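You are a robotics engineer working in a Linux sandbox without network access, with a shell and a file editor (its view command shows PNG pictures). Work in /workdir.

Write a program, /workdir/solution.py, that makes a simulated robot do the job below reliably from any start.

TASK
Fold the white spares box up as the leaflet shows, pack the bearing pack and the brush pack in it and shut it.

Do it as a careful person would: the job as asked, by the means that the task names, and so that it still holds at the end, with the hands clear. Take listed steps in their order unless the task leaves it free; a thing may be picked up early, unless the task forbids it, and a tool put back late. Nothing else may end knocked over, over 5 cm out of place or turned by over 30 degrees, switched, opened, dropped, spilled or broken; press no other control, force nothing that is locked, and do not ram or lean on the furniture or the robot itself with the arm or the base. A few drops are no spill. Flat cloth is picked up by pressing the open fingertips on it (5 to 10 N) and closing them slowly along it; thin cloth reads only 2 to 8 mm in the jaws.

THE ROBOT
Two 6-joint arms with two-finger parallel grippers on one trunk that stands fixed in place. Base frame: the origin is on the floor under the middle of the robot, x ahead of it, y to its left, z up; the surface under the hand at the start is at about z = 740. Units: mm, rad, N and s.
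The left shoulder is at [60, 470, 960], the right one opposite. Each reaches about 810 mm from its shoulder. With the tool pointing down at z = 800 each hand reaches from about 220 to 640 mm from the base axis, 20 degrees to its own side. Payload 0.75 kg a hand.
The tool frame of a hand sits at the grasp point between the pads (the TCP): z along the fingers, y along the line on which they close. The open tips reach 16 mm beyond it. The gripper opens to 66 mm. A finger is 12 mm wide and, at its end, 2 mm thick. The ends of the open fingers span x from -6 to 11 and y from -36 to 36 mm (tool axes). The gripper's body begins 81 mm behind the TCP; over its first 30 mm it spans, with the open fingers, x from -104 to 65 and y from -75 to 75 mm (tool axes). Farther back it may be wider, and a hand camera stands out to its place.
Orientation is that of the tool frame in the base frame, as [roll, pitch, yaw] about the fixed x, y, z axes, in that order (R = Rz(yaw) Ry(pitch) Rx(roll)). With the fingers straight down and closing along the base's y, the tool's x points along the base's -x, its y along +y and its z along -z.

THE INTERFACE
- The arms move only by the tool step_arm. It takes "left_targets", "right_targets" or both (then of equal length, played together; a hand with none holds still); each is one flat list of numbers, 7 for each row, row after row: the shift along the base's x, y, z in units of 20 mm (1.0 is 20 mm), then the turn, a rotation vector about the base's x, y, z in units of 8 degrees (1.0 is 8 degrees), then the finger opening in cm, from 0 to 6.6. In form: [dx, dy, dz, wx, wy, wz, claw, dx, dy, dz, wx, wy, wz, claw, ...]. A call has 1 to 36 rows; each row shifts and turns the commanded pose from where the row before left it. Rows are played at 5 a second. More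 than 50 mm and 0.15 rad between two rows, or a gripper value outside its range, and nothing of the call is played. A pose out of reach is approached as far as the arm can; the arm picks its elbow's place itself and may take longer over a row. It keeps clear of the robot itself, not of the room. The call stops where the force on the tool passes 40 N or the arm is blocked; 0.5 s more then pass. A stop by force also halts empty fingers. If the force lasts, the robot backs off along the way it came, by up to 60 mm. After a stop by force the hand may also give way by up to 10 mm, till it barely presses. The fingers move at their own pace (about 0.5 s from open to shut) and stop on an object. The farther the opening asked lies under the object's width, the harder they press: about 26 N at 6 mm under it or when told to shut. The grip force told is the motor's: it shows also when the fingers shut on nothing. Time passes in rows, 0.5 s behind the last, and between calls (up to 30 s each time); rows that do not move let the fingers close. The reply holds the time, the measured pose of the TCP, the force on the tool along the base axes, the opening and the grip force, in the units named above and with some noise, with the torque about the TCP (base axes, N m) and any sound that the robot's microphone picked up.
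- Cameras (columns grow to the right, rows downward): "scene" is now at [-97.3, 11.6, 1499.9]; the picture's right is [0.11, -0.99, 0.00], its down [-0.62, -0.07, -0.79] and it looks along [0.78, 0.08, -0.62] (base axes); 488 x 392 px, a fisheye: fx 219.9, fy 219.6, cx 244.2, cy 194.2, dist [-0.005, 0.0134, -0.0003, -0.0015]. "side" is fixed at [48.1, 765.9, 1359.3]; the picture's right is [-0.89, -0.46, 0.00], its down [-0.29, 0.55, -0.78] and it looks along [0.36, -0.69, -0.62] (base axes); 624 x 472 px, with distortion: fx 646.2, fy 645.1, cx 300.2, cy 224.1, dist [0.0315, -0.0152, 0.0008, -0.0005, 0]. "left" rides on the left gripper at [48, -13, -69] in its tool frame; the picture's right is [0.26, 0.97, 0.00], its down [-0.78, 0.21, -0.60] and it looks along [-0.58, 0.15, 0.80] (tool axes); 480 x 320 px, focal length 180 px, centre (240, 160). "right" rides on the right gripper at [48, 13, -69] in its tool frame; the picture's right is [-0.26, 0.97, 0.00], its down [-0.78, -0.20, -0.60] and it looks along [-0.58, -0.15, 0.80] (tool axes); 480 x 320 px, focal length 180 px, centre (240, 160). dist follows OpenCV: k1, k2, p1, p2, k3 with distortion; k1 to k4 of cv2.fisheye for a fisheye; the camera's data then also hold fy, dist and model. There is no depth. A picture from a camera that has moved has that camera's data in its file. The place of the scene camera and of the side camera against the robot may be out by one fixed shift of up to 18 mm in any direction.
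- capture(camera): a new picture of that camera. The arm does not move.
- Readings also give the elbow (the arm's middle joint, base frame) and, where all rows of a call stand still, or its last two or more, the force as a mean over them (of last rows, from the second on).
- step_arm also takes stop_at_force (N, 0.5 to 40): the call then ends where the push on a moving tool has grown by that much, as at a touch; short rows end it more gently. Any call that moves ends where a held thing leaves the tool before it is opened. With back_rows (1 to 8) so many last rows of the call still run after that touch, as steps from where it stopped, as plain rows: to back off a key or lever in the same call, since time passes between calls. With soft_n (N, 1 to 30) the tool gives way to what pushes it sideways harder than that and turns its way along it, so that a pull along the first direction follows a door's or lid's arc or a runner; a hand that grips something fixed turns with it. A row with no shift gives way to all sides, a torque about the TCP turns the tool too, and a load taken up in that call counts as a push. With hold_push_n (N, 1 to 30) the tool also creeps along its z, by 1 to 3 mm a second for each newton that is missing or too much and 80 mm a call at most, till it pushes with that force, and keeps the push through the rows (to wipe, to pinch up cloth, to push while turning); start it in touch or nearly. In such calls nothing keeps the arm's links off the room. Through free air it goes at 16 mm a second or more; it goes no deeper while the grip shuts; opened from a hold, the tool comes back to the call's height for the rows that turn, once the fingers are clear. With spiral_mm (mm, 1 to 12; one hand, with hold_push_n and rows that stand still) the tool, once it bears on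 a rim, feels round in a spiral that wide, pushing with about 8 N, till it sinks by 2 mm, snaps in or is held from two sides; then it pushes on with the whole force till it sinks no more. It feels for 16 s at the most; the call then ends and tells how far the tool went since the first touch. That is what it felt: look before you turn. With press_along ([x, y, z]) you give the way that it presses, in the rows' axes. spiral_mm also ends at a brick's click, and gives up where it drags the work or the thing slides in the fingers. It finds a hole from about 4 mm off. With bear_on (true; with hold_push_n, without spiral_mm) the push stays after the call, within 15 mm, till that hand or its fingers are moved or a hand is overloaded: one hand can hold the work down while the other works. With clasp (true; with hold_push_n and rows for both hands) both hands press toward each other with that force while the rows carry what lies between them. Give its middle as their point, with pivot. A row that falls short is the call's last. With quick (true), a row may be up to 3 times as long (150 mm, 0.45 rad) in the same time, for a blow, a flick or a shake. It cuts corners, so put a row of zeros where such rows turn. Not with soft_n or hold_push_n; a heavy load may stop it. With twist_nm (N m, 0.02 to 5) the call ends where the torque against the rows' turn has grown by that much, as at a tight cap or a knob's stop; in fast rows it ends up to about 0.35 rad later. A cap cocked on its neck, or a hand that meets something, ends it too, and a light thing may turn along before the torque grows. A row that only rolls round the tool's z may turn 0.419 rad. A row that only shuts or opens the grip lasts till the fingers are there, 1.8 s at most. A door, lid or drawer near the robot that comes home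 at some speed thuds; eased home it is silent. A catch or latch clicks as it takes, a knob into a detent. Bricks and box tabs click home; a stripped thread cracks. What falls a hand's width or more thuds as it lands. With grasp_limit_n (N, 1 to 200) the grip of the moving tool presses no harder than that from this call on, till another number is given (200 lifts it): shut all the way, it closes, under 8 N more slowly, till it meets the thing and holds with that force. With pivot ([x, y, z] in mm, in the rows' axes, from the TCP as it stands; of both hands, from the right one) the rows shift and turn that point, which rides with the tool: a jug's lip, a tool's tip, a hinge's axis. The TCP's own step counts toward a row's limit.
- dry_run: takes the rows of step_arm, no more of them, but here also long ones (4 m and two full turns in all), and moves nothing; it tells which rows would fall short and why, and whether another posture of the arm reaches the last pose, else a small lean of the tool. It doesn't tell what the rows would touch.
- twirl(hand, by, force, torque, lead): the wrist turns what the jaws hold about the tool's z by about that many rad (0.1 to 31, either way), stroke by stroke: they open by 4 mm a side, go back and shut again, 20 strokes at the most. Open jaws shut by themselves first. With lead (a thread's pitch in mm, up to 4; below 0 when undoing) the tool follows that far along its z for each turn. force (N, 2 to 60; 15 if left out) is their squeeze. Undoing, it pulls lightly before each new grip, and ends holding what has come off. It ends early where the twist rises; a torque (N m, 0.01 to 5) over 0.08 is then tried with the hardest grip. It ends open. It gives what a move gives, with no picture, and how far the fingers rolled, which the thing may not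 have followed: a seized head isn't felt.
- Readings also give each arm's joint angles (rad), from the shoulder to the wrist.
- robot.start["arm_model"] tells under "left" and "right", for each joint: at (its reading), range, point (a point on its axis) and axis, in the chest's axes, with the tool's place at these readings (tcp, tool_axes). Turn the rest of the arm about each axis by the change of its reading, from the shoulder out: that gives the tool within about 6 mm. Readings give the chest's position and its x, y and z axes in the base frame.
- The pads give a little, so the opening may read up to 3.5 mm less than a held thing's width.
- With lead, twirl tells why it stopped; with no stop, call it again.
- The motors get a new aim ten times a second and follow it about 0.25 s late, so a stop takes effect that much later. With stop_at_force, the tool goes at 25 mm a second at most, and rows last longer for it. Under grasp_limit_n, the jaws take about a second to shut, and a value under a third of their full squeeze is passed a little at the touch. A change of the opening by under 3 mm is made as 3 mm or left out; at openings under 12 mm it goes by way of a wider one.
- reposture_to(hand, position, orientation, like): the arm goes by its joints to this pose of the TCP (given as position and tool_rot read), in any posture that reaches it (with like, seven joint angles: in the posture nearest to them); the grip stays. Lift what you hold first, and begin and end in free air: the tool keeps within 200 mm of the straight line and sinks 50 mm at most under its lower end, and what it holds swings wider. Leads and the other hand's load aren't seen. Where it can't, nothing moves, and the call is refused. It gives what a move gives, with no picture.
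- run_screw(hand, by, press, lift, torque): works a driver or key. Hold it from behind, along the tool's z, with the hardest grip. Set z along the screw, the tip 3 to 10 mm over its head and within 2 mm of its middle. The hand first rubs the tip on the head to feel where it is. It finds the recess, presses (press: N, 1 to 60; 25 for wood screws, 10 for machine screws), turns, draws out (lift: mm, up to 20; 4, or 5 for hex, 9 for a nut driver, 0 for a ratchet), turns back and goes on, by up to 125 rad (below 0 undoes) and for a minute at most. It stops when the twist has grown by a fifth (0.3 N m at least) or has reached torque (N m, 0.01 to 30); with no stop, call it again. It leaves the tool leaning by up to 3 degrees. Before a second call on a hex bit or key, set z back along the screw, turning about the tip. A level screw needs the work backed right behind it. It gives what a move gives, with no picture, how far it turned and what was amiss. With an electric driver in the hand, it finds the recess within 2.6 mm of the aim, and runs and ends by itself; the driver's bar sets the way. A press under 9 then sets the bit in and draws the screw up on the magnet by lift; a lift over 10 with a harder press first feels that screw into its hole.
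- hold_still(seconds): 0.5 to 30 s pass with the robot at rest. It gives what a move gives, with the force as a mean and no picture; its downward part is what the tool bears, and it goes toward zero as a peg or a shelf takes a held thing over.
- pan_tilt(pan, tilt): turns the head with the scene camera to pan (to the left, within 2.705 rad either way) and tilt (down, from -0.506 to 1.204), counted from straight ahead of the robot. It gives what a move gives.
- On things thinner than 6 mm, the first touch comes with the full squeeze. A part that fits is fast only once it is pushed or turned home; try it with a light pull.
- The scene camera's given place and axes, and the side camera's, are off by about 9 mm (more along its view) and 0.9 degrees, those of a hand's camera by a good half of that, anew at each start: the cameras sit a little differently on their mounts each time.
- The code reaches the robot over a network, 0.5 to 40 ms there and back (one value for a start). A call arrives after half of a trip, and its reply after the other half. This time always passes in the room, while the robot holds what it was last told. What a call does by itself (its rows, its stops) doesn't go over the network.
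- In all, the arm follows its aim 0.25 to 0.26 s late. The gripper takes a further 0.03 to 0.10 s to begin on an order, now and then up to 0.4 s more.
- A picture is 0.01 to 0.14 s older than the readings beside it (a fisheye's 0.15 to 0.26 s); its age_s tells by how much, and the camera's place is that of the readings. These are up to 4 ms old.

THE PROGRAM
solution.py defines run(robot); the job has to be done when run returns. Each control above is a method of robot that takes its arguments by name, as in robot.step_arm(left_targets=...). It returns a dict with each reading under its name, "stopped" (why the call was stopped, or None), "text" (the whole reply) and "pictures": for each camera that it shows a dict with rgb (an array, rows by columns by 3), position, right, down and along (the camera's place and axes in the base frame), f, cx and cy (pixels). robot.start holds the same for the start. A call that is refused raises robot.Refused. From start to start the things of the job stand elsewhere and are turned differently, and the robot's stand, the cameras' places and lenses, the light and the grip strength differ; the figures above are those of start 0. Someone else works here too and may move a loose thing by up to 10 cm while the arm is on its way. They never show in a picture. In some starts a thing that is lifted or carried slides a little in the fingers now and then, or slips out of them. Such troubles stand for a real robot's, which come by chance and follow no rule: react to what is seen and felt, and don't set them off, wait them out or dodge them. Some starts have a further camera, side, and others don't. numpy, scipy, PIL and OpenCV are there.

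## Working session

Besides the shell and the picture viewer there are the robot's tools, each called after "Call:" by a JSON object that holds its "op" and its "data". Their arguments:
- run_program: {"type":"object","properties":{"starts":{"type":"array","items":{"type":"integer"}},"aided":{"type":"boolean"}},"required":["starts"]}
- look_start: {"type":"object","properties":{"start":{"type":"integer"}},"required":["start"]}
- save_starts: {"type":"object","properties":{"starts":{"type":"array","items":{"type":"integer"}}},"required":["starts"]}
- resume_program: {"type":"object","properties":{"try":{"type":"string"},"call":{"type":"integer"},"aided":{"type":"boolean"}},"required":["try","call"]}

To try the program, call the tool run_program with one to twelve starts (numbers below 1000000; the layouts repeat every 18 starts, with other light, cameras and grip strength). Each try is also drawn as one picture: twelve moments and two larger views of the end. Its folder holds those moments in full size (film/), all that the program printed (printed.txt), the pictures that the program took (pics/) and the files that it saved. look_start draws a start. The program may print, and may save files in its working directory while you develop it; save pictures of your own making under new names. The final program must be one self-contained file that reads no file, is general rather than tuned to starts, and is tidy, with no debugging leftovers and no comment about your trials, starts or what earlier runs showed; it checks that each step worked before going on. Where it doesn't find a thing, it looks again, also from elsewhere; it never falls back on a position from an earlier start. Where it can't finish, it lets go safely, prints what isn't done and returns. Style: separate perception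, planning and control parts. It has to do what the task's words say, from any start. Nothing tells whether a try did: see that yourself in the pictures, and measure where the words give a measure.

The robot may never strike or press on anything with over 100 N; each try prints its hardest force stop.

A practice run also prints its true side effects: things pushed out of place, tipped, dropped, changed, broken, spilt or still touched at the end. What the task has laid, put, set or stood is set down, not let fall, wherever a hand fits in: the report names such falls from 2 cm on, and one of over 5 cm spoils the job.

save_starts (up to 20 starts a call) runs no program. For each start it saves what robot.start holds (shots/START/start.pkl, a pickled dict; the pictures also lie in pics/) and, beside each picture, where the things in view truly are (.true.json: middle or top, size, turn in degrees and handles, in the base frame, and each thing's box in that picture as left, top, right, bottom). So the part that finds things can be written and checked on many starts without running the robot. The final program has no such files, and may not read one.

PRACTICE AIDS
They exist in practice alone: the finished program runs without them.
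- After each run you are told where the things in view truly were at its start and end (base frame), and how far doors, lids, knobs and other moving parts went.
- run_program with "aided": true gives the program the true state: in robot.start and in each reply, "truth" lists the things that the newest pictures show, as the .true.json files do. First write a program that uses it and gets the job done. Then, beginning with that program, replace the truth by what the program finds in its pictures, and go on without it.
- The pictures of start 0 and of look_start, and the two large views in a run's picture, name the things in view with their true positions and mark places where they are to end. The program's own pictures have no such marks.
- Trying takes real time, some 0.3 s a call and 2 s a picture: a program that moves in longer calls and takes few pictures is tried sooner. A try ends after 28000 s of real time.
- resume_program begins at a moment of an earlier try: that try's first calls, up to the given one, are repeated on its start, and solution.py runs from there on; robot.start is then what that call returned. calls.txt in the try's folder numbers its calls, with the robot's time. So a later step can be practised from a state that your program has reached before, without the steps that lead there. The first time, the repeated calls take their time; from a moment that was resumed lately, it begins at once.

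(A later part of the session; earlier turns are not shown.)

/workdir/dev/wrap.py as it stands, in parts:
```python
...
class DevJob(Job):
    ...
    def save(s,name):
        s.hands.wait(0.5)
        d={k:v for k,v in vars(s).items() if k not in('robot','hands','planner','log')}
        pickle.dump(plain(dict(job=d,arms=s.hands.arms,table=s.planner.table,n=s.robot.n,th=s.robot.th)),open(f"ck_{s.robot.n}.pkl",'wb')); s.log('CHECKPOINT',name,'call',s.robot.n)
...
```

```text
truly, at the end (base frame, mm): white spares box middle [381.0, -30.0, 741.0], turned 0.0 degrees; bearing pack middle [382.0, -53.0, 751.0], turned 2.0 degrees; white spares box inside top [381.0, -28.0, 743.0], turned 0.0 degrees; brush pack middle [379.0, 5.0, 751.0], turned 0.0 degrees; white spares box wall top middle [381.0, -109.0, 796.0], turned to 90.9 degrees (shut 90.0, open 0.0); white spares box left front ear middle [329.0, -108.0, 769.0], turned to 89.6 degrees (shut 90.0, open 0.0); white spares box front wall middle [381.0, -112.0, 769.0], turned to 89.5 degrees (shut 90.0, open 0.0); white spares box inner wall middle [381.0, -105.0, 769.0], turned to 88.4 degrees (shut 90.0, open 0.0); white spares box lid flap middle [381.0, -100.0, 768.0], turned to 85.5 degrees (shut 90.0, open 0.0); white spares box right front ear middle [433.0, -109.0, 769.0], turned to 89.6 degrees (shut 90.0, open 0.0); white spares box left back ear middle [329.0, 49.0, 769.0], turned to 89.5 degrees (shut 90.0, open 0.0); white spares box back wall middle [381.0, 53.0, 769.0], turned to 87.9 degrees (shut 90.0, open 0.0); white spares box left side middle [300.0, -30.0, 769.0], turned to 89.6 degrees (shut 90.0, open 0.0); white spares box left lid wing middle [304.0, -25.0, 772.0], turned to 90.0 degrees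 (shut 90.0, open 0.0); white spares box lid middle [381.0, -23.0, 794.0], turned to 94.3 degrees (shut 90.0, open 0.0); white spares box right back ear middle [434.0, 48.0, 769.0], turned to 89.5 degrees (shut 90.0, open 0.0)
truly, parts that move: white spares box left side turns from 90 (shut) to 0 (open) degrees: -0 at the start, -0 to 143.8 on the way, 89.6 at the end; white spares box left front ear turns from 90 (shut) to 0 (open) degrees: -0 at the start, -20.8 to 149.4 on the way, 89.6 at the end; white spares box front wall turns from 90 (shut) to 0 (open) degrees: -0 at the start, -0.2 to 90.5 on the way, 89.5 at the end; white spares box wall top turns from 90 (shut) to 0 (open) degrees: -0 at the start, -0 to 92.8 on the way, 90.9 at the end; white spares box left back ear turns from 90 (shut) to 0 (open) degrees: 0 at the start, -20.8 to 154.2 on the way, 89.5 at the end; white spares box inner wall turns from 90 (shut) to 0 (open) degrees: -0 at the start, -0 to 126.7 on the way, 88.4 at the end; white spares box back wall turns from 90 (shut) to 0 (open) degrees: -0 at the start, -1.6 to 90.5 on the way, 87.9 at the end; white spares box right side turns from 90 (shut) to 0 (open) degrees: -0 at the start, -0 to 140.2 on the way, 89.6 at the end
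The box is folded, packed and shut.

start 141: the program ran to its end; ended at 1390 s after 667 calls; force stops 0; side effects: none; picture: runs/059_start141/film.png
truly, at the start (base frame, mm): white spares box middle [443.0, 40.0, 741.0], turned -16.0 degrees; bearing pack middle [360.0, -247.0, 748.0], turned -7.0 degrees; white spares box inside top [443.0, 42.0, 743.0], turned -16.0 degrees; brush pack middle [476.0, -201.0, 748.0], turned 30.0 degrees; white spares box left back ear middle [368.0, 174.0, 741.0], turned to 0.0 degrees (shut 90.0, open 0.0); white spares box back wall middle [473.0, 145.0, 741.0], turned to -0.0 degrees (shut 90.0, open 0.0); white spares box left side middle [338.0, 71.0, 741.0], turned to -0.0 degrees (shut 90.0, open 0.0); white spares box left lid wing middle [409.0, 276.0, 741.0], turned to 0.0 degrees (shut 90.0, open 0.0); white spares box lid middle [502.0, 245.0, 741.0], turned to 0.0 degrees (shut 90.0, open 0.0); white spares box right back ear middle [577.0, 113.0, 741.0], turned to 0.0 degrees (shut 90.0, open 0.0); white spares box left front ear middle [308.0, -33.0, 741.0], turned to -0.0 degrees (shut 90.0, open 0.0); white spares box right side middle [548.0, 10.0, 741.0], turned to -0.0 degrees (shut 90.0, open 0.0); white spares box front wall middle [412.0, -65.0, 741.0], turned to -0.0 degrees (shut 90.0, open 0.0); white spares box inner wall middle [395.0, -124.0, 741.0], turned to -0.0 degrees (shut 90.0, open 0.0); white spares box right lid wing middle [597.0, 221.0, 741.0], turned to 0.0 degrees (shut 90.0, open 0.0); white spares box wall top middle [404.0, -94.0, 741.0], turned to -0.0 degrees (shut 90.0, open 0.0)
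truly, at the end (base frame, mm): white spares box middle [389.0, -26.0, 741.0], turned 0.0 degrees; bearing pack middle [392.0, -46.0, 751.0], turned 0.0 degrees; white spares box inside top [389.0, -24.0, 743.0], turned 0.0 degrees; brush pack middle [385.0, 11.0, 751.0], turned 0.0 degrees; white spares box wall top middle [389.0, -105.0, 797.0], turned to 89.9 degrees (shut 90.0, open 0.0); white spares box left front ear middle [337.0, -105.0, 769.0], turned to 89.6 degrees (shut 90.0, open 0.0); white spares box front wall middle [389.0, -108.0, 769.0], turned to 89.5 degrees (shut 90.0, open 0.0); white spares box inner wall middle [389.0, -101.0, 769.0], turned to 89.4 degrees (shut 90.0, open 0.0); white spares box lid flap middle [389.0, -96.0, 768.0], turned to 85.7 degrees (shut 90.0, open 0.0); white spares box right front ear middle [442.0, -105.0, 769.0], turned to 89.6 degrees (shut 90.0, open 0.0); white spares box left back ear middle [337.0, 52.0, 769.0], turned to 89.9 degrees (shut 90.0, open 0.0); white spares box back wall middle [389.0, 56.0, 769.0], turned to 87.9 degrees (shut 90.0, open 0.0); white spares box left side middle [308.0, -26.0, 769.0], turned to 89.7 degrees (shut 90.0, open 0.0); white spares box left lid wing middle [314.0, -22.0, 773.0], turned to 94.5 degrees (shut 90.0, open 0.0); white spares box lid middle [389.0, -19.0, 794.0], turned to 94.1 degrees (shut 90.0, open 0.0); white spares box right back ear middle [442.0, 52.0, 769.0], turned to 89.7 degrees (shut 90.0, open 0.0)
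truly, parts that move: white spares box left back ear turns from 90 (shut) to 0 (open) degrees: 0 at the start, -22.5 to 152.2 on the way, 89.9 at the end; white spares box back wall turns from 90 (shut) to 0 (open) degrees: -0 at the start, -1.7 to 90.5 on the way, 87.9 at the end; white spares box left side turns from 90 (shut) to 0 (open) degrees: -0 at the start, -0 to 144.4 on the way, 89.7 at the end; white spares box left lid wing turns from 90 (shut) to 0 (open) degrees: 0 at the start, 0 to 159.6 on the way, 94.5 at the end; white spares box lid turns from 90 (shut) to 0 (open) degrees: 0 at the start, -0.5 to 94.5 on the way, 94.1 at the end; white spares box right back ear turns from 90 (shut) to 0 (open) degrees: 0 at the start, -21.4 to 154.3 on the way, 89.7 at the end; white spares box left front ear turns from 90 (shut) to 0 (open) degrees: -0 at the start, -22.6 to 149.4 on the way, 89.6 at the end; white spares box right side turns from 90 (shut) to 0 (open) degrees: -0 at the start, -0 to 144.1 on the way, 89.7 at the end
The box is folded, packed and shut.

start 142: the program ran to its end; ended at 1174 s after 564 calls; force stops 0; side effects: none; picture: runs/059_start142/film.png
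truly, at the start (base frame, mm): white spares box middle [426.0, 77.0, 741.0], turned 8.0 degrees; bearing pack middle [291.0, -228.0, 748.0], turned -30.0 degrees; white spares box inside top [426.0, 79.0, 743.0], turned 8.0 degrees; brush pack middle [411.0, -244.0, 748.0], turned -20.0 degrees; white spares box left side middle [318.0, 61.0, 741.0], turned to -0.0 degrees (shut 90.0, open 0.0); white spares box left back ear middle [302.0, 168.0, 741.0], turned to 0.0 degrees (shut 90.0, open 0.0); white spares box back wall middle [410.0, 185.0, 741.0], turned to -0.0 degrees (shut 90.0, open 0.0); white spares box left front ear middle [334.0, -45.0, 741.0], turned to -0.0 degrees (shut 90.0, open 0.0); white spares box front wall middle [442.0, -31.0, 741.0], turned to -0.0 degrees (shut 90.0, open 0.0); white spares box wall top middle [446.0, -62.0, 741.0], turned to -0.0 degrees (shut 90.0, open 0.0); white spares box right side middle [534.0, 93.0, 741.0], turned to -0.0 degrees (shut 90.0, open 0.0); white spares box left lid wing middle [297.0, 277.0, 741.0], turned to 0.0 degrees (shut 90.0, open 0.0); white spares box inner wall middle [451.0, -92.0, 741.0], turned to -0.0 degrees (shut 90.0, open 0.0); white spares box right back ear middle [518.0, 199.0, 741.0], turned to 0.0 degrees (shut 90.0, open 0.0); white spares box lid middle [395.0, 288.0, 741.0], turned to 0.0 degrees (shut 90.0, open 0.0); white spares box right front ear middle [549.0, -13.0, 741.0], turned to -0.0 degrees (shut 90.0, open 0.0)
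truly, at the end (base frame, mm): white spares box middle [386.0, -37.0, 741.0], turned -1.0 degrees; bearing pack middle [384.0, -57.0, 751.0], turned -1.0 degrees; white spares box inside top [386.0, -36.0, 743.0], turned -1.0 degrees; brush pack middle [387.0, 0.0, 751.0], turned -1.0 degrees; white spares box wall top middle [385.0, -116.0, 797.0], turned to 90.2 degrees (shut 90.0, open 0.0); white spares box left front ear middle [332.0, -114.0, 769.0], turned to 89.6 degrees (shut 90.0, open 0.0); white spares box front wall middle [384.0, -119.0, 769.0], turned to 89.5 degrees (shut 90.0, open 0.0); white spares box inner wall middle [385.0, -112.0, 769.0], turned to 89.0 degrees (shut 90.0, open 0.0); white spares box lid flap middle [385.0, -107.0, 767.0], turned to 85.3 degrees (shut 90.0, open 0.0); white spares box right front ear middle [437.0, -117.0, 769.0], turned to 89.6 degrees (shut 90.0, open 0.0); white spares box left back ear middle [336.0, 42.0, 769.0], turned to 89.5 degrees (shut 90.0, open 0.0); white spares box back wall middle [388.0, 45.0, 769.0], turned to 87.9 degrees (shut 90.0, open 0.0); white spares box left side middle [305.0, -35.0, 769.0], turned to 89.7 degrees (shut 90.0, open 0.0); white spares box lid middle [386.0, -30.0, 793.0], turned to 94.5 degrees (shut 90.0, open 0.0); white spares box left lid wing middle [311.0, -31.0, 772.0], turned to 94.5 degrees (shut 90.0, open 0.0); white spares box right back ear middle [440.0, 40.0, 769.0], turned to 89.5 degrees (shut 90.0, open 0.0)
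truly, parts that move: white spares box left side turns from 90 (shut) to 0 (open) degrees: -0 at the start, -0 to 142.8 on the way, 89.7 at the end; white spares box left back ear turns from 90 (shut) to 0 (open) degrees: 0 at the start, -18.2 to 149.9 on the way, 89.5 at the end; white spares box back wall turns from 90 (shut) to 0 (open) degrees: -0 at the start, -2 to 90.5 on the way, 87.9 at the end; white spares box left front ear turns from 90 (shut) to 0 (open) degrees: -0 at the start, -18.2 to 148.8 on the way, 89.6 at the end; white spares box front wall turns from 90 (shut) to 0 (open) degrees: -0 at the start, -0.2 to 90.5 on the way, 89.5 at the end; white spares box wall top turns from 90 (shut) to 0 (open) degrees: -0 at the start, -0.2 to 92 on the way, 90.2 at the end; white spares box right side turns from 90 (shut) to 0 (open) degrees: -0 at the start, -0 to 144.9 on the way, 89.7 at the end; white spares box left lid wing turns from 90 (shut) to 0 (open) degrees: 0 at the start, 0 to 162.6 on the way, 94.5 at the end
The box is folded, packed and shut.

start 143: the program ran to its end; ended at 1379 s after 674 calls; force stops 0; side effects: none; picture: runs/059_start143/film.png
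truly, at the start (base frame, mm): white spares box middle [420.0, 94.0, 741.0], turned -4.0 degrees; bearing pack middle [381.0, -154.0, 748.0], turned -23.0 degrees; white spares box inside top [420.0, 96.0, 743.0], turned -4.0 degrees; brush pack middle [567.0, -208.0, 748.0], turned -25.0 degrees; white spares box left side middle [311.0, 101.0, 741.0], turned to -0.0 degrees (shut 90.0, open 0.0); white spares box left back ear middle [318.0, 208.0, 741.0], turned to 0.0 degrees (shut 90.0, open 0.0); white spares box left front ear middle [305.0, -6.0, 741.0], turned to -0.0 degrees (shut 90.0, open 0.0); white spares box back wall middle [427.0, 203.0, 741.0], turned to -0.0 degrees (shut 90.0, open 0.0); white spares box front wall middle [413.0, -15.0, 741.0], turned to -0.0 degrees (shut 90.0, open 0.0); white spares box inner wall middle [409.0, -76.0, 741.0], turned to -0.0 degrees (shut 90.0, open 0.0); white spares box wall top middle [411.0, -46.0, 741.0], turned to -0.0 degrees (shut 90.0, open 0.0); white spares box left lid wing middle [335.0, 316.0, 741.0], turned to 0.0 degrees (shut 90.0, open 0.0); white spares box right side middle [529.0, 88.0, 741.0], turned to -0.0 degrees (shut 90.0, open 0.0); white spares box lid middle [433.0, 307.0, 741.0], turned to 0.0 degrees (shut 90.0, open 0.0); white spares box right back ear middle [535.0, 195.0, 741.0], turned to 0.0 degrees (shut 90.0, open 0.0); white spares box right front ear middle [522.0, -20.0, 741.0], turned to -0.0 degrees (shut 90.0, open 0.0)
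truly, at the end (base frame, mm): white spares box middle [384.0, -19.0, 741.0], turned 1.0 degrees; bearing pack middle [390.0, -40.0, 751.0], turned 2.0 degrees; white spares box inside top [384.0, -17.0, 743.0], turned 1.0 degrees; brush pack middle [380.0, 18.0, 751.0], turned 2.0 degrees; white spares box wall top middle [385.0, -98.0, 797.0], turned to 90.2 degrees (shut 90.0, open 0.0); white spares box left front ear middle [333.0, -98.0, 769.0], turned to 89.6 degrees (shut 90.0, open 0.0); white spares box front wall middle [385.0, -101.0, 769.0], turned to 89.5 degrees (shut 90.0, open 0.0); white spares box inner wall middle [385.0, -94.0, 769.0], turned to 89.1 degrees (shut 90.0, open 0.0); white spares box lid flap middle [385.0, -89.0, 768.0], turned to 85.7 degrees (shut 90.0, open 0.0); white spares box right front ear middle [437.0, -97.0, 769.0], turned to 89.6 degrees (shut 90.0, open 0.0); white spares box left back ear middle [330.0, 58.0, 769.0], turned to 89.6 degrees (shut 90.0, open 0.0); white spares box back wall middle [382.0, 64.0, 769.0], turned to 87.8 degrees (shut 90.0, open 0.0); white spares box right back ear middle [435.0, 60.0, 769.0], turned to 89.5 degrees (shut 90.0, open 0.0); white spares box left side middle [302.0, -20.0, 769.0], turned to 89.7 degrees (shut 90.0, open 0.0); white spares box left lid wing middle [308.0, -16.0, 773.0], turned to 93.9 degrees (shut 90.0, open 0.0); white spares box lid middle [384.0, -12.0, 794.0], turned to 94.1 degrees (shut 90.0, open 0.0)
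truly, parts that move: white spares box left side turns from 90 (shut) to 0 (open) degrees: -0 at the start, -0 to 146.1 on the way, 89.7 at the end; white spares box left back ear turns from 90 (shut) to 0 (open) degrees: 0 at the start, -27.3 to 151.5 on the way, 89.6 at the end; white spares box left front ear turns from 90 (shut) to 0 (open) degrees: -0 at the start, -27.4 to 149.8 on the way, 89.6 at the end; white spares box back wall turns from 90 (shut) to 0 (open) degrees: -0 at the start, -2.1 to 90.5 on the way, 87.8 at the end; white spares box front wall turns from 90 (shut) to 0 (open) degrees: -0 at the start, -0.2 to 90.5 on the way, 89.5 at the end; white spares box inner wall turns from 90 (shut) to 0 (open) degrees: -0 at the start, -0 to 124.8 on the way, 89.1 at the end; white spares box wall top turns from 90 (shut) to 0 (open) degrees: -0 at the start, -0 to 92.2 on the way, 90.2 at the end; white spares box left lid wing turns from 90 (shut) to 0 (open) degrees: 0 at the start, 0 to 158.4 on the way, 93.9 at the end
The box is folded, packed and shut.

start 156: the program ran to its end; ended at 1346 s after 647 calls; force stops 0; side effects: none; picture: runs/059_start156/film.png
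truly, at the start (base frame, mm): white spares box middle [424.0, 135.0, 741.0], turned 27.0 degrees; bearing pack middle [322.0, -236.0, 748.0], turned -19.0 degrees; white spares box inside top [423.0, 137.0, 743.0], turned 27.0 degrees; brush pack middle [319.0, -84.0, 748.0], turned -12.0 degrees; white spares box back wall middle [375.0, 233.0, 741.0], turned to -0.0 degrees (shut 90.0, open 0.0); white spares box left side middle [327.0, 86.0, 741.0], turned to -0.0 degrees (shut 90.0, open 0.0); white spares box left back ear middle [279.0, 182.0, 741.0], turned to 0.0 degrees (shut 90.0, open 0.0); white spares box right side middle [522.0, 184.0, 741.0], turned to -0.0 degrees (shut 90.0, open 0.0); white spares box right back ear middle [473.0, 280.0, 741.0], turned to 0.0 degrees (shut 90.0, open 0.0); white spares box left front ear middle [375.0, -10.0, 741.0], turned to -0.0 degrees (shut 90.0, open 0.0); white spares box front wall middle [473.0, 37.0, 741.0], turned to -0.0 degrees (shut 90.0, open 0.0); white spares box lid middle [329.0, 326.0, 741.0], turned to 0.0 degrees (shut 90.0, open 0.0); white spares box left lid wing middle [239.0, 285.0, 741.0], turned to 0.0 degrees (shut 90.0, open 0.0); white spares box wall top middle [487.0, 10.0, 741.0], turned to -0.0 degrees (shut 90.0, open 0.0); white spares box right front ear middle [570.0, 88.0, 741.0], turned to -0.0 degrees (shut 90.0, open 0.0); white spares box right lid wing middle [415.0, 373.0, 741.0], turned to 0.0 degrees (shut 90.0, open 0.0)
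truly, at the end (base frame, mm): white spares box middle [389.0, -29.0, 741.0], turned -1.0 degrees; bearing pack middle [386.0, -51.0, 751.0], turned -1.0 degrees; white spares box inside top [389.0, -27.0, 743.0], turned -1.0 degrees; brush pack middle [390.0, 7.0, 751.0], turned -1.0 degrees; white spares box wall top middle [387.0, -107.0, 796.0], turned to 91.4 degrees (shut 90.0, open 0.0); white spares box left front ear middle [335.0, -106.0, 769.0], turned to 89.6 degrees (shut 90.0, open 0.0); white spares box front wall middle [387.0, -111.0, 769.0], turned to 89.5 degrees (shut 90.0, open 0.0); white spares box inner wall middle [387.0, -104.0, 769.0], turned to 87.9 degrees (shut 90.0, open 0.0); white spares box lid flap middle [387.0, -99.0, 770.0], turned to 86.3 degrees (shut 90.0, open 0.0); white spares box right front ear middle [439.0, -108.0, 769.0], turned to 89.6 degrees (shut 90.0, open 0.0); white spares box left back ear middle [338.0, 50.0, 769.0], turned to 89.5 degrees (shut 90.0, open 0.0); white spares box back wall middle [390.0, 54.0, 769.0], turned to 87.8 degrees (shut 90.0, open 0.0); white spares box left side middle [307.0, -27.0, 769.0], turned to 90.3 degrees (shut 90.0, open 0.0); white spares box left lid wing middle [315.0, -23.0, 773.0], turned to 98.2 degrees (shut 90.0, open 0.0); white spares box lid middle [389.0, -22.0, 795.0], turned to 93.6 degrees (shut 90.0, open 0.0); white spares box right back ear middle [442.0, 48.0, 769.0], turned to 89.8 degrees (shut 90.0, open 0.0)
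truly, parts that move: white spares box back wall turns from 90 (shut) to 0 (open) degrees: -0 at the start, -1.6 to 90.5 on the way, 87.8 at the end; white spares box left side turns from 90 (shut) to 0 (open) degrees: -0 at the start, -0 to 140.5 on the way, 90.3 at the end; white spares box left back ear turns from 90 (shut) to 0 (open) degrees: 0 at the start, -12.1 to 148.4 on the way, 89.5 at the end; white spares box right side turns from 90 (shut) to 0 (open) degrees: -0 at the start, -0 to 145.3 on the way, 89.7 at the end; white spares box right back ear turns from 90 (shut) to 0 (open) degrees: 0 at the start, -24.5 to 153.7 on the way, 89.8 at the end; white spares box left front ear turns from 90 (shut) to 0 (open) degrees: -0 at the start, -12.1 to 155.1 on the way, 89.6 at the end; white spares box front wall turns from 90 (shut) to 0 (open) degrees: -0 at the start, -0.2 to 90.5 on the way, 89.5 at the end; white spares box lid turns from 90 (shut) to 0 (open) degrees: 0 at the start, -0.5 to 93.6 on the way, 93.6 at the end
The box is folded, packed and shut.

start 157: the program ran to its end; ended at 1309 s after 614 calls; force stops 0; side effects: none; picture: runs/059_start157/film.png
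truly, at the start (base frame, mm): white spares box middle [391.0, 78.0, 741.0], turned -28.0 degrees; bearing pack middle [336.0, -176.0, 748.0], turned 31.0 degrees; white spares box inside top [392.0, 79.0, 743.0], turned -28.0 degrees; brush pack middle [547.0, -171.0, 748.0], turned 20.0 degrees; white spares box inner wall middle [310.0, -72.0, 742.0], turned to 0.0 degrees (shut 90.0, open 0.0); white spares box left side middle [295.0, 130.0, 741.0], turned to -0.0 degrees (shut 90.0, open 0.0); white spares box wall top middle [325.0, -46.0, 742.0], turned to 0.0 degrees (shut 90.0, open 0.0); white spares box front wall middle [339.0, -18.0, 742.0], turned to 0.0 degrees (shut 90.0, open 0.0); white spares box right front ear middle [436.0, -69.0, 742.0], turned to 0.0 degrees (shut 90.0, open 0.0); white spares box left front ear middle [244.0, 35.0, 742.0], turned to -0.0 degrees (shut 90.0, open 0.0); white spares box left back ear middle [346.0, 224.0, 741.0], turned to 0.0 degrees (shut 90.0, open 0.0); white spares box back wall middle [443.0, 174.0, 741.0], turned to 0.0 degrees (shut 90.0, open 0.0); white spares box right side middle [487.0, 26.0, 741.0], turned to 0.0 degrees (shut 90.0, open 0.0); white spares box right back ear middle [538.0, 121.0, 741.0], turned to 0.0 degrees (shut 90.0, open 0.0); white spares box lid middle [492.0, 266.0, 741.0], turned to 0.0 degrees (shut 90.0, open 0.0); white spares box left lid wing middle [408.0, 315.0, 741.0], turned to 0.0 degrees (shut 90.0, open 0.0)
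truly, at the end (base frame, mm): white spares box middle [389.0, -29.0, 741.0], turned 0.0 degrees; bearing pack middle [389.0, -49.0, 751.0], turned 1.0 degrees; white spares box inside top [389.0, -27.0, 743.0], turned 0.0 degrees; brush pack middle [384.0, 9.0, 751.0], turned 1.0 degrees; white spares box wall top middle [390.0, -108.0, 797.0], turned to 83.0 degrees (shut 90.0, open 0.0); white spares box left front ear middle [337.0, -108.0, 769.0], turned to 89.6 degrees (shut 90.0, open 0.0); white spares box front wall middle [390.0, -111.0, 769.0], turned to 89.5 degrees (shut 90.0, open 0.0); white spares box inner wall middle [390.0, -104.0, 770.0], turned to 96.2 degrees (shut 90.0, open 0.0); white spares box lid flap middle [390.0, -99.0, 768.0], turned to 85.9 degrees (shut 90.0, open 0.0); white spares box right front ear middle [442.0, -107.0, 769.0], turned to 89.6 degrees (shut 90.0, open 0.0); white spares box left back ear middle [337.0, 49.0, 769.0], turned to 89.5 degrees (shut 90.0, open 0.0); white spares box back wall middle [389.0, 54.0, 769.0], turned to 88.0 degrees (shut 90.0, open 0.0); white spares box left side middle [308.0, -29.0, 769.0], turned to 89.6 degrees (shut 90.0, open 0.0); white spares box left lid wing middle [312.0, -25.0, 772.0], turned to 89.9 degrees (shut 90.0, open 0.0); white spares box lid middle [389.0, -22.0, 794.0], turned to 94.0 degrees (shut 90.0, open 0.0); white spares box right back ear middle [441.0, 49.0, 769.0], turned to 90.0 degrees (shut 90.0, open 0.0)
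truly, parts that move: white spares box inner wall turns from 90 (shut) to 0 (open) degrees: 0 at the start, 0 to 124.9 on the way, 96.2 at the end; white spares box left side turns from 90 (shut) to 0 (open) degrees: -0 at the start, -0 to 142.9 on the way, 89.6 at the end; white spares box wall top turns from 90 (shut) to 0 (open) degrees: 0 at the start, 0 to 84.4 on the way, 83 at the end; white spares box front wall turns from 90 (shut) to 0 (open) degrees: 0 at the start, -0.2 to 90.5 on the way, 89.5 at the end; white spares box right front ear turns from 90 (shut) to 0 (open) degrees: 0 at the start, -12.3 to 150 on the way, 89.6 at the end; white spares box left front ear turns from 90 (shut) to 0 (open) degrees: -0 at the start, -17.9 to 149.4 on the way, 89.6 at the end; white spares box left back ear turns from 90 (shut) to 0 (open) degrees: 0 at the start, -17.8 to 151.2 on the way, 89.5 at the end; white spares box back wall turns from 90 (shut) to 0 (open) degrees: 0 at the start, -1.5 to 90.5 on the way, 88 at the end
The box is folded, packed and shut.

start 158: the program ran to its end; ended at 1377 s after 671 calls; force stops 0; side effects: none; picture: runs/059_start158/film.png
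truly, at the start (base frame, mm): white spares box middle [452.0, 123.0, 741.0], turned -4.0 degrees; bearing pack middle [291.0, -177.0, 748.0], turned -34.0 degrees; white spares box inside top [452.0, 124.0, 743.0], turned -4.0 degrees; brush pack middle [464.0, -177.0, 748.0], turned -28.0 degrees; white spares box inner wall middle [441.0, -48.0, 741.0], turned to -0.0 degrees (shut 90.0, open 0.0); white spares box wall top middle [443.0, -17.0, 741.0], turned to -0.0 degrees (shut 90.0, open 0.0); white spares box front wall middle [445.0, 14.0, 741.0], turned to -0.0 degrees (shut 90.0, open 0.0); white spares box left front ear middle [337.0, 22.0, 741.0], turned to -0.0 degrees (shut 90.0, open 0.0); white spares box left side middle [343.0, 130.0, 741.0], turned to -0.0 degrees (shut 90.0, open 0.0); white spares box right front ear middle [554.0, 8.0, 741.0], turned to -0.0 degrees (shut 90.0, open 0.0); white spares box left back ear middle [350.0, 237.0, 741.0], turned to 0.0 degrees (shut 90.0, open 0.0); white spares box back wall middle [459.0, 232.0, 741.0], turned to -0.0 degrees (shut 90.0, open 0.0); white spares box right side middle [561.0, 116.0, 741.0], turned to -0.0 degrees (shut 90.0, open 0.0); white spares box left lid wing middle [368.0, 345.0, 741.0], turned to 0.0 degrees (shut 90.0, open 0.0)
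truly, at the end (base frame, mm): white spares box middle [378.0, -28.0, 741.0], turned 1.0 degrees; bearing pack middle [380.0, -48.0, 751.0], turned 2.0 degrees; white spares box inside top [378.0, -26.0, 743.0], turned 1.0 degrees; brush pack middle [376.0, 9.0, 751.0], turned 2.0 degrees; white spares box wall top middle [380.0, -106.0, 797.0], turned to 89.0 degrees (shut 90.0, open 0.0); white spares box left front ear middle [328.0, -107.0, 769.0], turned to 89.6 degrees (shut 90.0, open 0.0); white spares box front wall middle [380.0, -110.0, 769.0], turned to 89.5 degrees (shut 90.0, open 0.0); white spares box inner wall middle [380.0, -102.0, 769.0], turned to 90.3 degrees (shut 90.0, open 0.0); white spares box lid flap middle [380.0, -98.0, 769.0], turned to 85.9 degrees (shut 90.0, open 0.0); white spares box right front ear middle [432.0, -105.0, 769.0], turned to 89.6 degrees (shut 90.0, open 0.0); white spares box left back ear middle [324.0, 50.0, 769.0], turned to 89.5 degrees (shut 90.0, open 0.0); white spares box back wall middle [376.0, 55.0, 769.0], turned to 87.8 degrees (shut 90.0, open 0.0); white spares box left side middle [297.0, -30.0, 769.0], turned to 89.6 degrees (shut 90.0, open 0.0); white spares box right back ear middle [429.0, 52.0, 769.0], turned to 89.5 degrees (shut 90.0, open 0.0); white spares box left lid wing middle [302.0, -25.0, 773.0], turned to 92.6 degrees (shut 90.0, open 0.0); white spares box lid middle [378.0, -21.0, 794.0], turned to 93.9 degrees (shut 90.0, open 0.0)
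truly, parts that move: white spares box inner wall turns from 90 (shut) to 0 (open) degrees: -0 at the start, -0 to 124.3 on the way, 90.3 at the end; white spares box wall top turns from 90 (shut) to 0 (open) degrees: -0 at the start, -0 to 90.8 on the way, 89 at the end; white spares box front wall turns from 90 (shut) to 0 (open) degrees: -0 at the start, -0.2 to 90.5 on the way, 89.5 at the end; white spares box left front ear turns from 90 (shut) to 0 (open) degrees: -0 at the start, -21.5 to 150 on the way, 89.6 at the end; white spares box left side turns from 90 (shut) to 0 (open) degrees: -0 at the start, -0 to 144.1 on the way, 89.6 at the end; white spares box right front ear turns from 90 (shut) to 0 (open) degrees: -0 at the start, -7.1 to 149.2 on the way, 89.6 at the end; white spares box left back ear turns from 90 (shut) to 0 (open) degrees: 0 at the start, -21.5 to 151.8 on the way, 89.5 at the end; white spares box back wall turns from 90 (shut) to 0 (open) degrees: -0 at the start, -1.9 to 90.5 on the way, 87.8 at the end
The box is folded, packed and shut.

start 159: the program ran to its end; ended at 1315 s after 651 calls; force stops 0; side effects: none; picture: runs/059_start159/film.png
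truly, at the start (base frame, mm): white spares box middle [443.0, 40.0, 741.0], turned -16.0 degrees; bearing pack middle [360.0, -247.0, 748.0], turned -7.0 degrees; white spares box inside top [443.0, 42.0, 743.0], turned -16.0 degrees; brush pack middle [476.0, -201.0, 748.0], turned 30.0 degrees; white spares box left side middle [338.0, 71.0, 741.0], turned to -0.0 degrees (shut 90.0, open 0.0); white spares box left back ear middle [368.0, 174.0, 741.0], turned to 0.0 degrees (shut 90.0, open 0.0); white spares box left front ear middle [308.0, -33.0, 741.0], turned to -0.0 degrees (shut 90.0, open 0.0); white spares box back wall middle [473.0, 145.0, 741.0], turned to -0.0 degrees (shut 90.0, open 0.0); white spares box front wall middle [412.0, -65.0, 741.0], turned to -0.0 degrees (shut 90.0, open 0.0); white spares box inner wall middle [395.0, -124.0, 741.0], turned to -0.0 degrees (shut 90.0, open 0.0); white spares box wall top middle [404.0, -94.0, 741.0], turned to -0.0 degrees (shut 90.0, open 0.0); white spares box right side middle [548.0, 10.0, 741.0], turned to -0.0 degrees (shut 90.0, open 0.0); white spares box left lid wing middle [409.0, 276.0, 741.0], turned to 0.0 degrees (shut 90.0, open 0.0); white spares box lid middle [502.0, 245.0, 741.0], turned to 0.0 degrees (shut 90.0, open 0.0); white spares box right back ear middle [577.0, 113.0, 741.0], turned to 0.0 degrees (shut 90.0, open 0.0); white spares box right front ear middle [518.0, -93.0, 741.0], turned to -0.0 degrees (shut 90.0, open 0.0)
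truly, at the end (base frame, mm): white spares box middle [388.0, -21.0, 741.0], turned 0.0 degrees; bearing pack middle [386.0, -42.0, 751.0], turned 1.0 degrees; white spares box inside top [388.0, -19.0, 743.0], turned 0.0 degrees; brush pack middle [385.0, 15.0, 751.0], turned 0.0 degrees; white spares box wall top middle [388.0, -100.0, 797.0], turned to 89.6 degrees (shut 90.0, open 0.0); white spares box left front ear middle [336.0, -100.0, 769.0], turned to 89.6 degrees (shut 90.0, open 0.0); white spares box front wall middle [388.0, -103.0, 769.0], turned to 89.5 degrees (shut 90.0, open 0.0); white spares box inner wall middle [388.0, -96.0, 769.0], turned to 89.6 degrees (shut 90.0, open 0.0); white spares box lid flap middle [388.0, -91.0, 767.0], turned to 85.3 degrees (shut 90.0, open 0.0); white spares box right front ear middle [441.0, -99.0, 769.0], turned to 89.6 degrees (shut 90.0, open 0.0); white spares box left back ear middle [335.0, 57.0, 769.0], turned to 89.5 degrees (shut 90.0, open 0.0); white spares box back wall middle [388.0, 61.0, 769.0], turned to 87.9 degrees (shut 90.0, open 0.0); white spares box right back ear middle [440.0, 57.0, 769.0], turned to 89.5 degrees (shut 90.0, open 0.0); white spares box left side middle [306.0, -21.0, 769.0], turned to 89.7 degrees (shut 90.0, open 0.0); white spares box left lid wing middle [312.0, -17.0, 772.0], turned to 93.4 degrees (shut 90.0, open 0.0); white spares box lid middle [388.0, -14.0, 793.0], turned to 94.5 degrees (shut 90.0, open 0.0)
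truly, parts that move: white spares box left side turns from 90 (shut) to 0 (open) degrees: -0 at the start, -0 to 144.2 on the way, 89.7 at the end; white spares box left back ear turns from 90 (shut) to 0 (open) degrees: 0 at the start, -22 to 154.6 on the way, 89.5 at the end; white spares box left front ear turns from 90 (shut) to 0 (open) degrees: -0 at the start, -22.1 to 149.6 on the way, 89.6 at the end; white spares box back wall turns from 90 (shut) to 0 (open) degrees: -0 at the start, -1.9 to 90.5 on the way, 87.9 at the end; white spares box front wall turns from 90 (shut) to 0 (open) degrees: -0 at the start, -0.2 to 90.5 on the way, 89.5 at the end; white spares box inner wall turns from 90 (shut) to 0 (open) degrees: -0 at the start, -0.1 to 128 on the way, 89.6 at the end; white spares box wall top turns from 90 (shut) to 0 (open) degrees: -0 at the start, -0.1 to 91.6 on the way, 89.6 at the end; white spares box right side turns from 90 (shut) to 0 (open) degrees: -0 at the start, -0 to 139.4 on the way, 89.7 at the end
The box is folded, packed and shut.

start 160: the program ran to its end; ended at 1248 s after 607 calls; force stops 0; side effects: none; picture: runs/059_start160/film.png
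truly, at the start (base frame, mm): white spares box middle [426.0, 77.0, 741.0], turned 8.0 degrees; bearing pack middle [291.0, -228.0, 748.0], turned -30.0 degrees; white spares box inside top [426.0, 79.0, 743.0], turned 8.0 degrees; brush pack middle [411.0, -244.0, 748.0], turned -20.0 degrees; white spares box inner wall middle [451.0, -92.0, 741.0], turned to -0.0 degrees (shut 90.0, open 0.0); white spares box left side middle [318.0, 61.0, 741.0], turned to -0.0 degrees (shut 90.0, open 0.0); white spares box wall top middle [446.0, -62.0, 741.0], turned to -0.0 degrees (shut 90.0, open 0.0); white spares box left back ear middle [302.0, 168.0, 741.0], turned to 0.0 degrees (shut 90.0, open 0.0); white spares box left front ear middle [334.0, -45.0, 741.0], turned to -0.0 degrees (shut 90.0, open 0.0); white spares box front wall middle [442.0, -31.0, 741.0], turned to -0.0 degrees (shut 90.0, open 0.0); white spares box back wall middle [410.0, 185.0, 741.0], turned to -0.0 degrees (shut 90.0, open 0.0); white spares box left lid wing middle [297.0, 277.0, 741.0], turned to 0.0 degrees (shut 90.0, open 0.0); white spares box right front ear middle [549.0, -13.0, 741.0], turned to -0.0 degrees (shut 90.0, open 0.0); white spares box lid middle [395.0, 288.0, 741.0], turned to 0.0 degrees (shut 90.0, open 0.0); white spares box right side middle [534.0, 93.0, 741.0], turned to -0.0 degrees (shut 90.0, open 0.0); white spares box right back ear middle [518.0, 199.0, 741.0], turned to 0.0 degrees (shut 90.0, open 0.0)
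truly, at the end (base frame, mm): white spares box middle [383.0, -40.0, 741.0], turned 0.0 degrees; bearing pack middle [384.0, -60.0, 751.0], turned 2.0 degrees; white spares box inside top [383.0, -38.0, 743.0], turned 0.0 degrees; brush pack middle [381.0, -3.0, 751.0], turned 1.0 degrees; white spares box wall top middle [383.0, -118.0, 797.0], turned to 88.2 degrees (shut 90.0, open 0.0); white spares box left front ear middle [331.0, -118.0, 769.0], turned to 89.6 degrees (shut 90.0, open 0.0); white spares box front wall middle [383.0, -121.0, 769.0], turned to 89.5 degrees (shut 90.0, open 0.0); white spares box inner wall middle [383.0, -114.0, 770.0], turned to 91.0 degrees (shut 90.0, open 0.0); white spares box lid flap middle [383.0, -110.0, 767.0], turned to 86.7 degrees (shut 90.0, open 0.0); white spares box right front ear middle [436.0, -118.0, 769.0], turned to 89.6 degrees (shut 90.0, open 0.0); white spares box left back ear middle [331.0, 39.0, 769.0], turned to 89.6 degrees (shut 90.0, open 0.0); white spares box back wall middle [383.0, 42.0, 769.0], turned to 89.1 degrees (shut 90.0, open 0.0); white spares box left side middle [302.0, -40.0, 769.0], turned to 89.6 degrees (shut 90.0, open 0.0); white spares box left lid wing middle [311.0, -36.0, 772.0], turned to 102.6 degrees (shut 90.0, open 0.0); white spares box lid middle [383.0, -34.0, 793.0], turned to 93.3 degrees (shut 90.0, open 0.0); leaflet middle [693.0, 247.0, 873.0], turned -82.0 degrees
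truly, parts that move: white spares box inner wall turns from 90 (shut) to 0 (open) degrees: -0 at the start, -0 to 131.4 on the way, 91 at the end; white spares box left side turns from 90 (shut) to 0 (open) degrees: -0 at the start, -0 to 144.4 on the way, 89.6 at the end; white spares box wall top turns from 90 (shut) to 0 (open) degrees: -0 at the start, -0 to 90 on the way, 88.2 at the end; white spares box left back ear turns from 90 (shut) to 0 (open) degrees: 0 at the start, -22.4 to 150.2 on the way, 89.6 at the end; white spares box left front ear turns from 90 (shut) to 0 (open) degrees: -0 at the start, -22.4 to 149.4 on the way, 89.6 at the end; white spares box front wall turns from 90 (shut) to 0 (open) degrees: -0 at the start, -0.2 to 90.5 on the way, 89.5 at the end; white spares box back wall turns from 90 (shut) to 0 (open) degrees: -0 at the start, -2.1 to 90.5 on the way, 89.1 at the end; white spares box left lid wing turns from 90 (shut) to 0 (open) degrees: 0 at the start, 0 to 172 on the way, 102.6 at the end
The box is folded, packed and shut.

start 161: the program ran to its end; ended at 1285 s after 630 calls; force stops 0; side effects: none; picture: runs/059_start161/film.png
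truly, at the start (base frame, mm): white spares box middle [420.0, 94.0, 741.0], turned -4.0 degrees; bearing pack middle [381.0, -154.0, 748.0], turned -23.0 degrees; white spares box inside top [420.0, 96.0, 743.0], turned -4.0 degrees; brush pack middle [567.0, -208.0, 748.0], turned -25.0 degrees; white spares box inner wall middle [409.0, -76.0, 741.0], turned to -0.0 degrees (shut 90.0, open 0.0); white spares box wall top middle [411.0, -46.0, 741.0], turned to -0.0 degrees (shut 90.0, open 0.0); white spares box front wall middle [413.0, -15.0, 741.0], turned to -0.0 degrees (shut 90.0, open 0.0); white spares box back wall middle [427.0, 203.0, 741.0], turned to -0.0 degrees (shut 90.0, open 0.0); white spares box left back ear middle [318.0, 208.0, 741.0], turned to 0.0 degrees (shut 90.0, open 0.0); white spares box left front ear middle [305.0, -6.0, 741.0], turned to -0.0 degrees (shut 90.0, open 0.0); white spares box left side middle [311.0, 101.0, 741.0], turned to -0.0 degrees (shut 90.0, open 0.0); white spares box right front ear middle [522.0, -20.0, 741.0], turned to -0.0 degrees (shut 90.0, open 0.0); white spares box lid middle [433.0, 307.0, 741.0], turned to 0.0 degrees (shut 90.0, open 0.0); white spares box left lid wing middle [335.0, 316.0, 741.0], turned to 0.0 degrees (shut 90.0, open 0.0); white spares box right back ear middle [535.0, 195.0, 741.0], turned to 0.0 degrees (shut 90.0, open 0.0); white spares box right side middle [529.0, 88.0, 741.0], turned to -0.0 degrees (shut 90.0, open 0.0)
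truly, at the end (base frame, mm): white spares box middle [382.0, -26.0, 741.0], turned 1.0 degrees; bearing pack middle [381.0, -45.0, 751.0], turned 1.0 degrees; white spares box inside top [382.0, -25.0, 743.0], turned 1.0 degrees; brush pack middle [377.0, 10.0, 751.0], turned 1.0 degrees; white spares box wall top middle [383.0, -105.0, 796.0], turned to 90.9 degrees (shut 90.0, open 0.0); white spares box left front ear middle [331.0, -106.0, 769.0], turned to 89.6 degrees (shut 90.0, open 0.0); white spares box front wall middle [383.0, -108.0, 769.0], turned to 89.5 degrees (shut 90.0, open 0.0); white spares box inner wall middle [383.0, -101.0, 769.0], turned to 88.3 degrees (shut 90.0, open 0.0); white spares box lid flap middle [383.0, -97.0, 770.0], turned to 86.4 degrees (shut 90.0, open 0.0); white spares box right front ear middle [435.0, -104.0, 769.0], turned to 89.6 degrees (shut 90.0, open 0.0); white spares box left back ear middle [329.0, 51.0, 769.0], turned to 89.5 degrees (shut 90.0, open 0.0); white spares box back wall middle [381.0, 56.0, 769.0], turned to 87.8 degrees (shut 90.0, open 0.0); white spares box right back ear middle [433.0, 53.0, 769.0], turned to 89.5 degrees (shut 90.0, open 0.0); white spares box left side middle [301.0, -28.0, 769.0], turned to 89.9 degrees (shut 90.0, open 0.0); white spares box left lid wing middle [307.0, -23.0, 774.0], turned to 94.7 degrees (shut 90.0, open 0.0); white spares box lid middle [382.0, -19.0, 795.0], turned to 93.4 degrees (shut 90.0, open 0.0)
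truly, parts that move: white spares box inner wall turns from 90 (shut) to 0 (open) degrees: -0 at the start, -0 to 131.3 on the way, 88.3 at the end; white spares box wall top turns from 90 (shut) to 0 (open) degrees: -0 at the start, -0.4 to 93 on the way, 90.9 at the end; white spares box front wall turns from 90 (shut) to 0 (open) degrees: -0 at the start, -0.2 to 90.5 on the way, 89.5 at the end; white spares box back wall turns from 90 (shut) to 0 (open) degrees: -0 at the start, -1.8 to 90.5 on the way, 87.8 at the end; white spares box left back ear turns from 90 (shut) to 0 (open) degrees: 0 at the start, -22.7 to 148.9 on the way, 89.5 at the end; white spares box left front ear turns from 90 (shut) to 0 (open) degrees: -0 at the start, -22.8 to 149.3 on the way, 89.6 at the end; white spares box left side turns from 90 (shut) to 0 (open) degrees: -0 at the start, -0 to 144.5 on the way, 89.9 at the end; white spares box right front ear turns from 90 (shut) to 0 (open) degrees: -0 at the start, -23.7 to 149.8 on the way, 89.6 at the end
The box is folded, packed and shut.
```

```bash
cd /workdir; ls tmp/*.png | grep -i -E "leaf" ; ls pics | head -20
```

```text
(no output)
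```

```bash
cd /workdir && python - <<'EOF'
from PIL import Image, ImageDraw
import glob
ims=[]
for d in sorted(glob.glob('runs/059_start*')):
    f=sorted(p for p in glob.glob(d+'/pics/*.png') if 'left' in p or 'right' in p)[-1]
    im=Image.open(f).convert('RGB').crop((60,0,420,220)).resize((400,244))
    ImageDraw.Draw(im).text((4,4),d[-3:],fill=(255,0,0)); ims.append(im)
M=Image.new('RGB',(400*4,244*3))
for i,im in enumerate(ims): M.paste(im,(400*(i%4),244*(i//4)))
M.save('tmp/m059.png')
EOF
cmp solution.py runs/059_start161/solution.py && cmp solution.py tmp/final_v2.py && echo same; find . -iname "*leaf*" | head; ls shots | head -30
```

```text
same
0
1
10
11
12
13
14
15
16
17
2
3
4
5
6
7
8
9
```

View /workdir/tmp/m059.png

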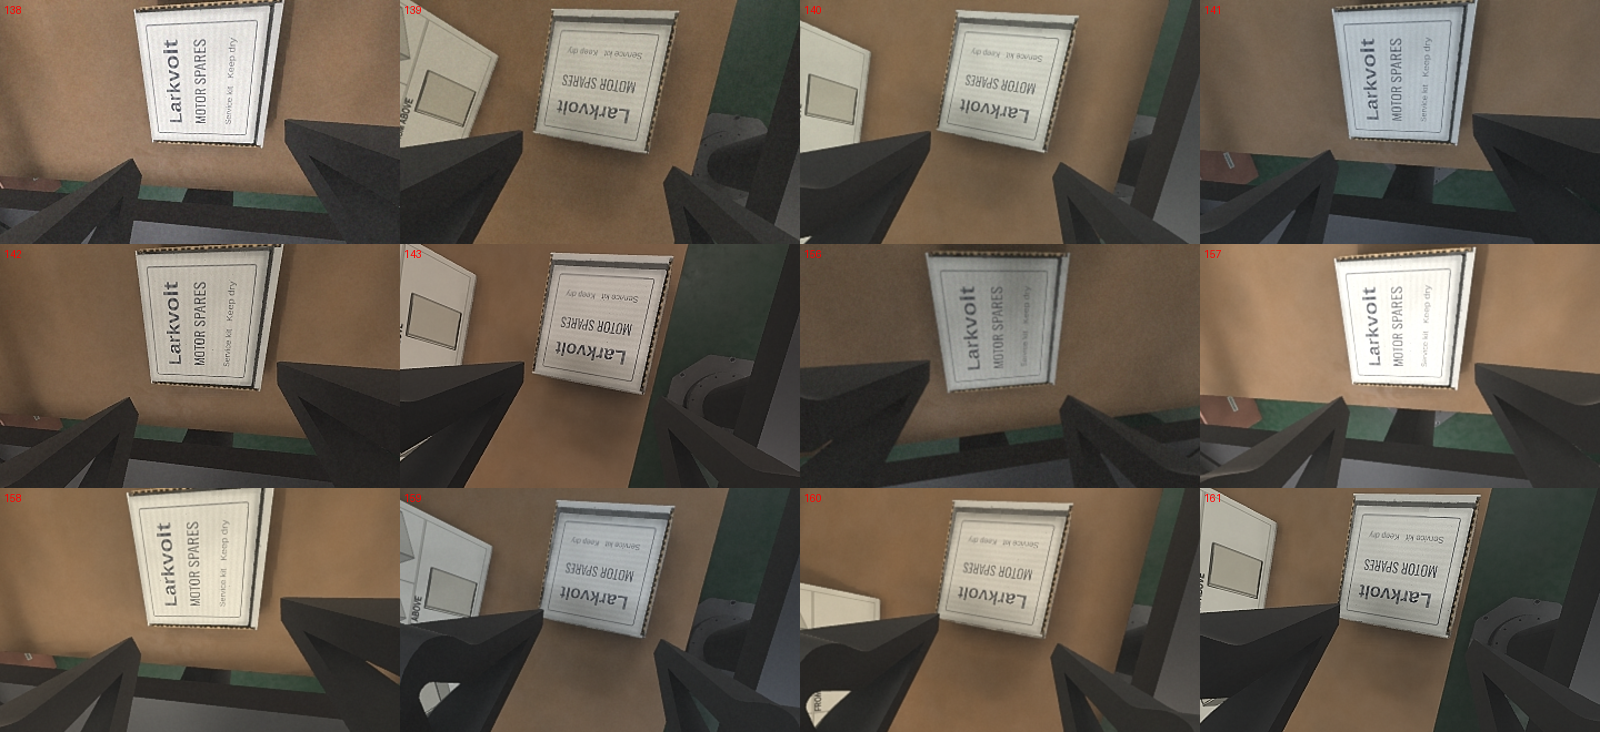

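View /workdir/start0/pics/000_side.png

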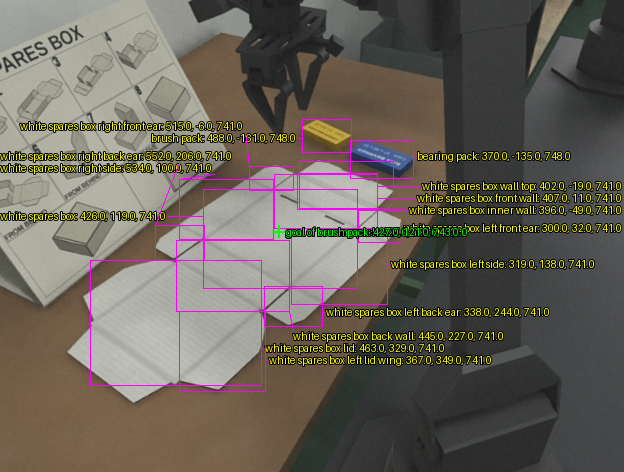

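```bash
cd /workdir && ls runs | head -8; for d in runs/001* runs/002*; do echo $d; ls $d $d/pics | head -30; done; ls tmp/*.png | head -40
```

```text
002_start4
003_start0
004_start0
005_start7
006_start3
006_start8
007_start7
008_start7
runs/001*
runs/002_start4
runs/002_start4:
pics

runs/002_start4/pics:
000_left.json
000_left.png
000_right.json
000_right.png
000_scene.json
000_scene.png
000_side.json
000_side.png
tmp/left.png
tmp/m.png
tmp/m058.png
tmp/m059.png
tmp/side.pngls: cannot access 'runs/001*': No such file or directory
ls: cannot access 'runs/001*/pics': No such file or directory
```

```bash
cd /workdir && ls runs/003_start0/pics runs/004_start0/pics | head -60; ls old | head -40; python - <<'EOF'
from PIL import Image, ImageDraw
import glob
fs=sorted(glob.glob('/workdir/runs/003_start0/pics/*.png'))[:16]
M=Image.new('RGB',(320*4,214*4))
for i,f in enumerate(fs):
    im=Image.open(f).convert('RGB').resize((320,214)); ImageDraw.Draw(im).text((3,3),f.split('/')[-1],fill=(255,0,0)); M.paste(im,(320*(i%4),214*(i//4)))
M.save('/workdir/tmp/m.png')
EOF
```

```text
runs/003_start0/pics:
000_left.json
000_left.png
000_right.json
000_right.png
000_scene.json
000_scene.png
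000_side.json
000_side.png
005_left.json
005_left.png
007_left.json
007_left.png
009_left.json
009_left.png
011_side.json
011_side.png
012_left.json
012_left.png

runs/004_start0/pics:
000_left.json
000_left.png
000_right.json
000_right.png
000_scene.json
000_scene.png
000_side.json
000_side.png
004_side.json
004_side.png
005_left.json
005_left.png
006_right.json
006_right.png
016_side.json
016_side.png
017_left.json
017_left.png
018_right.json
018_right.png
025_side.json
025_side.png
026_left.json
026_left.png
028_side.json
028_side.png
030_side.json
030_side.png
033_side.json
033_side.png
035_side.json
035_side.png
037_side.json
037_side.png
039_side.json
039_side.png
042_side.json
042_side.png
044_side.json
clear.py
harness.py
src_v1
```

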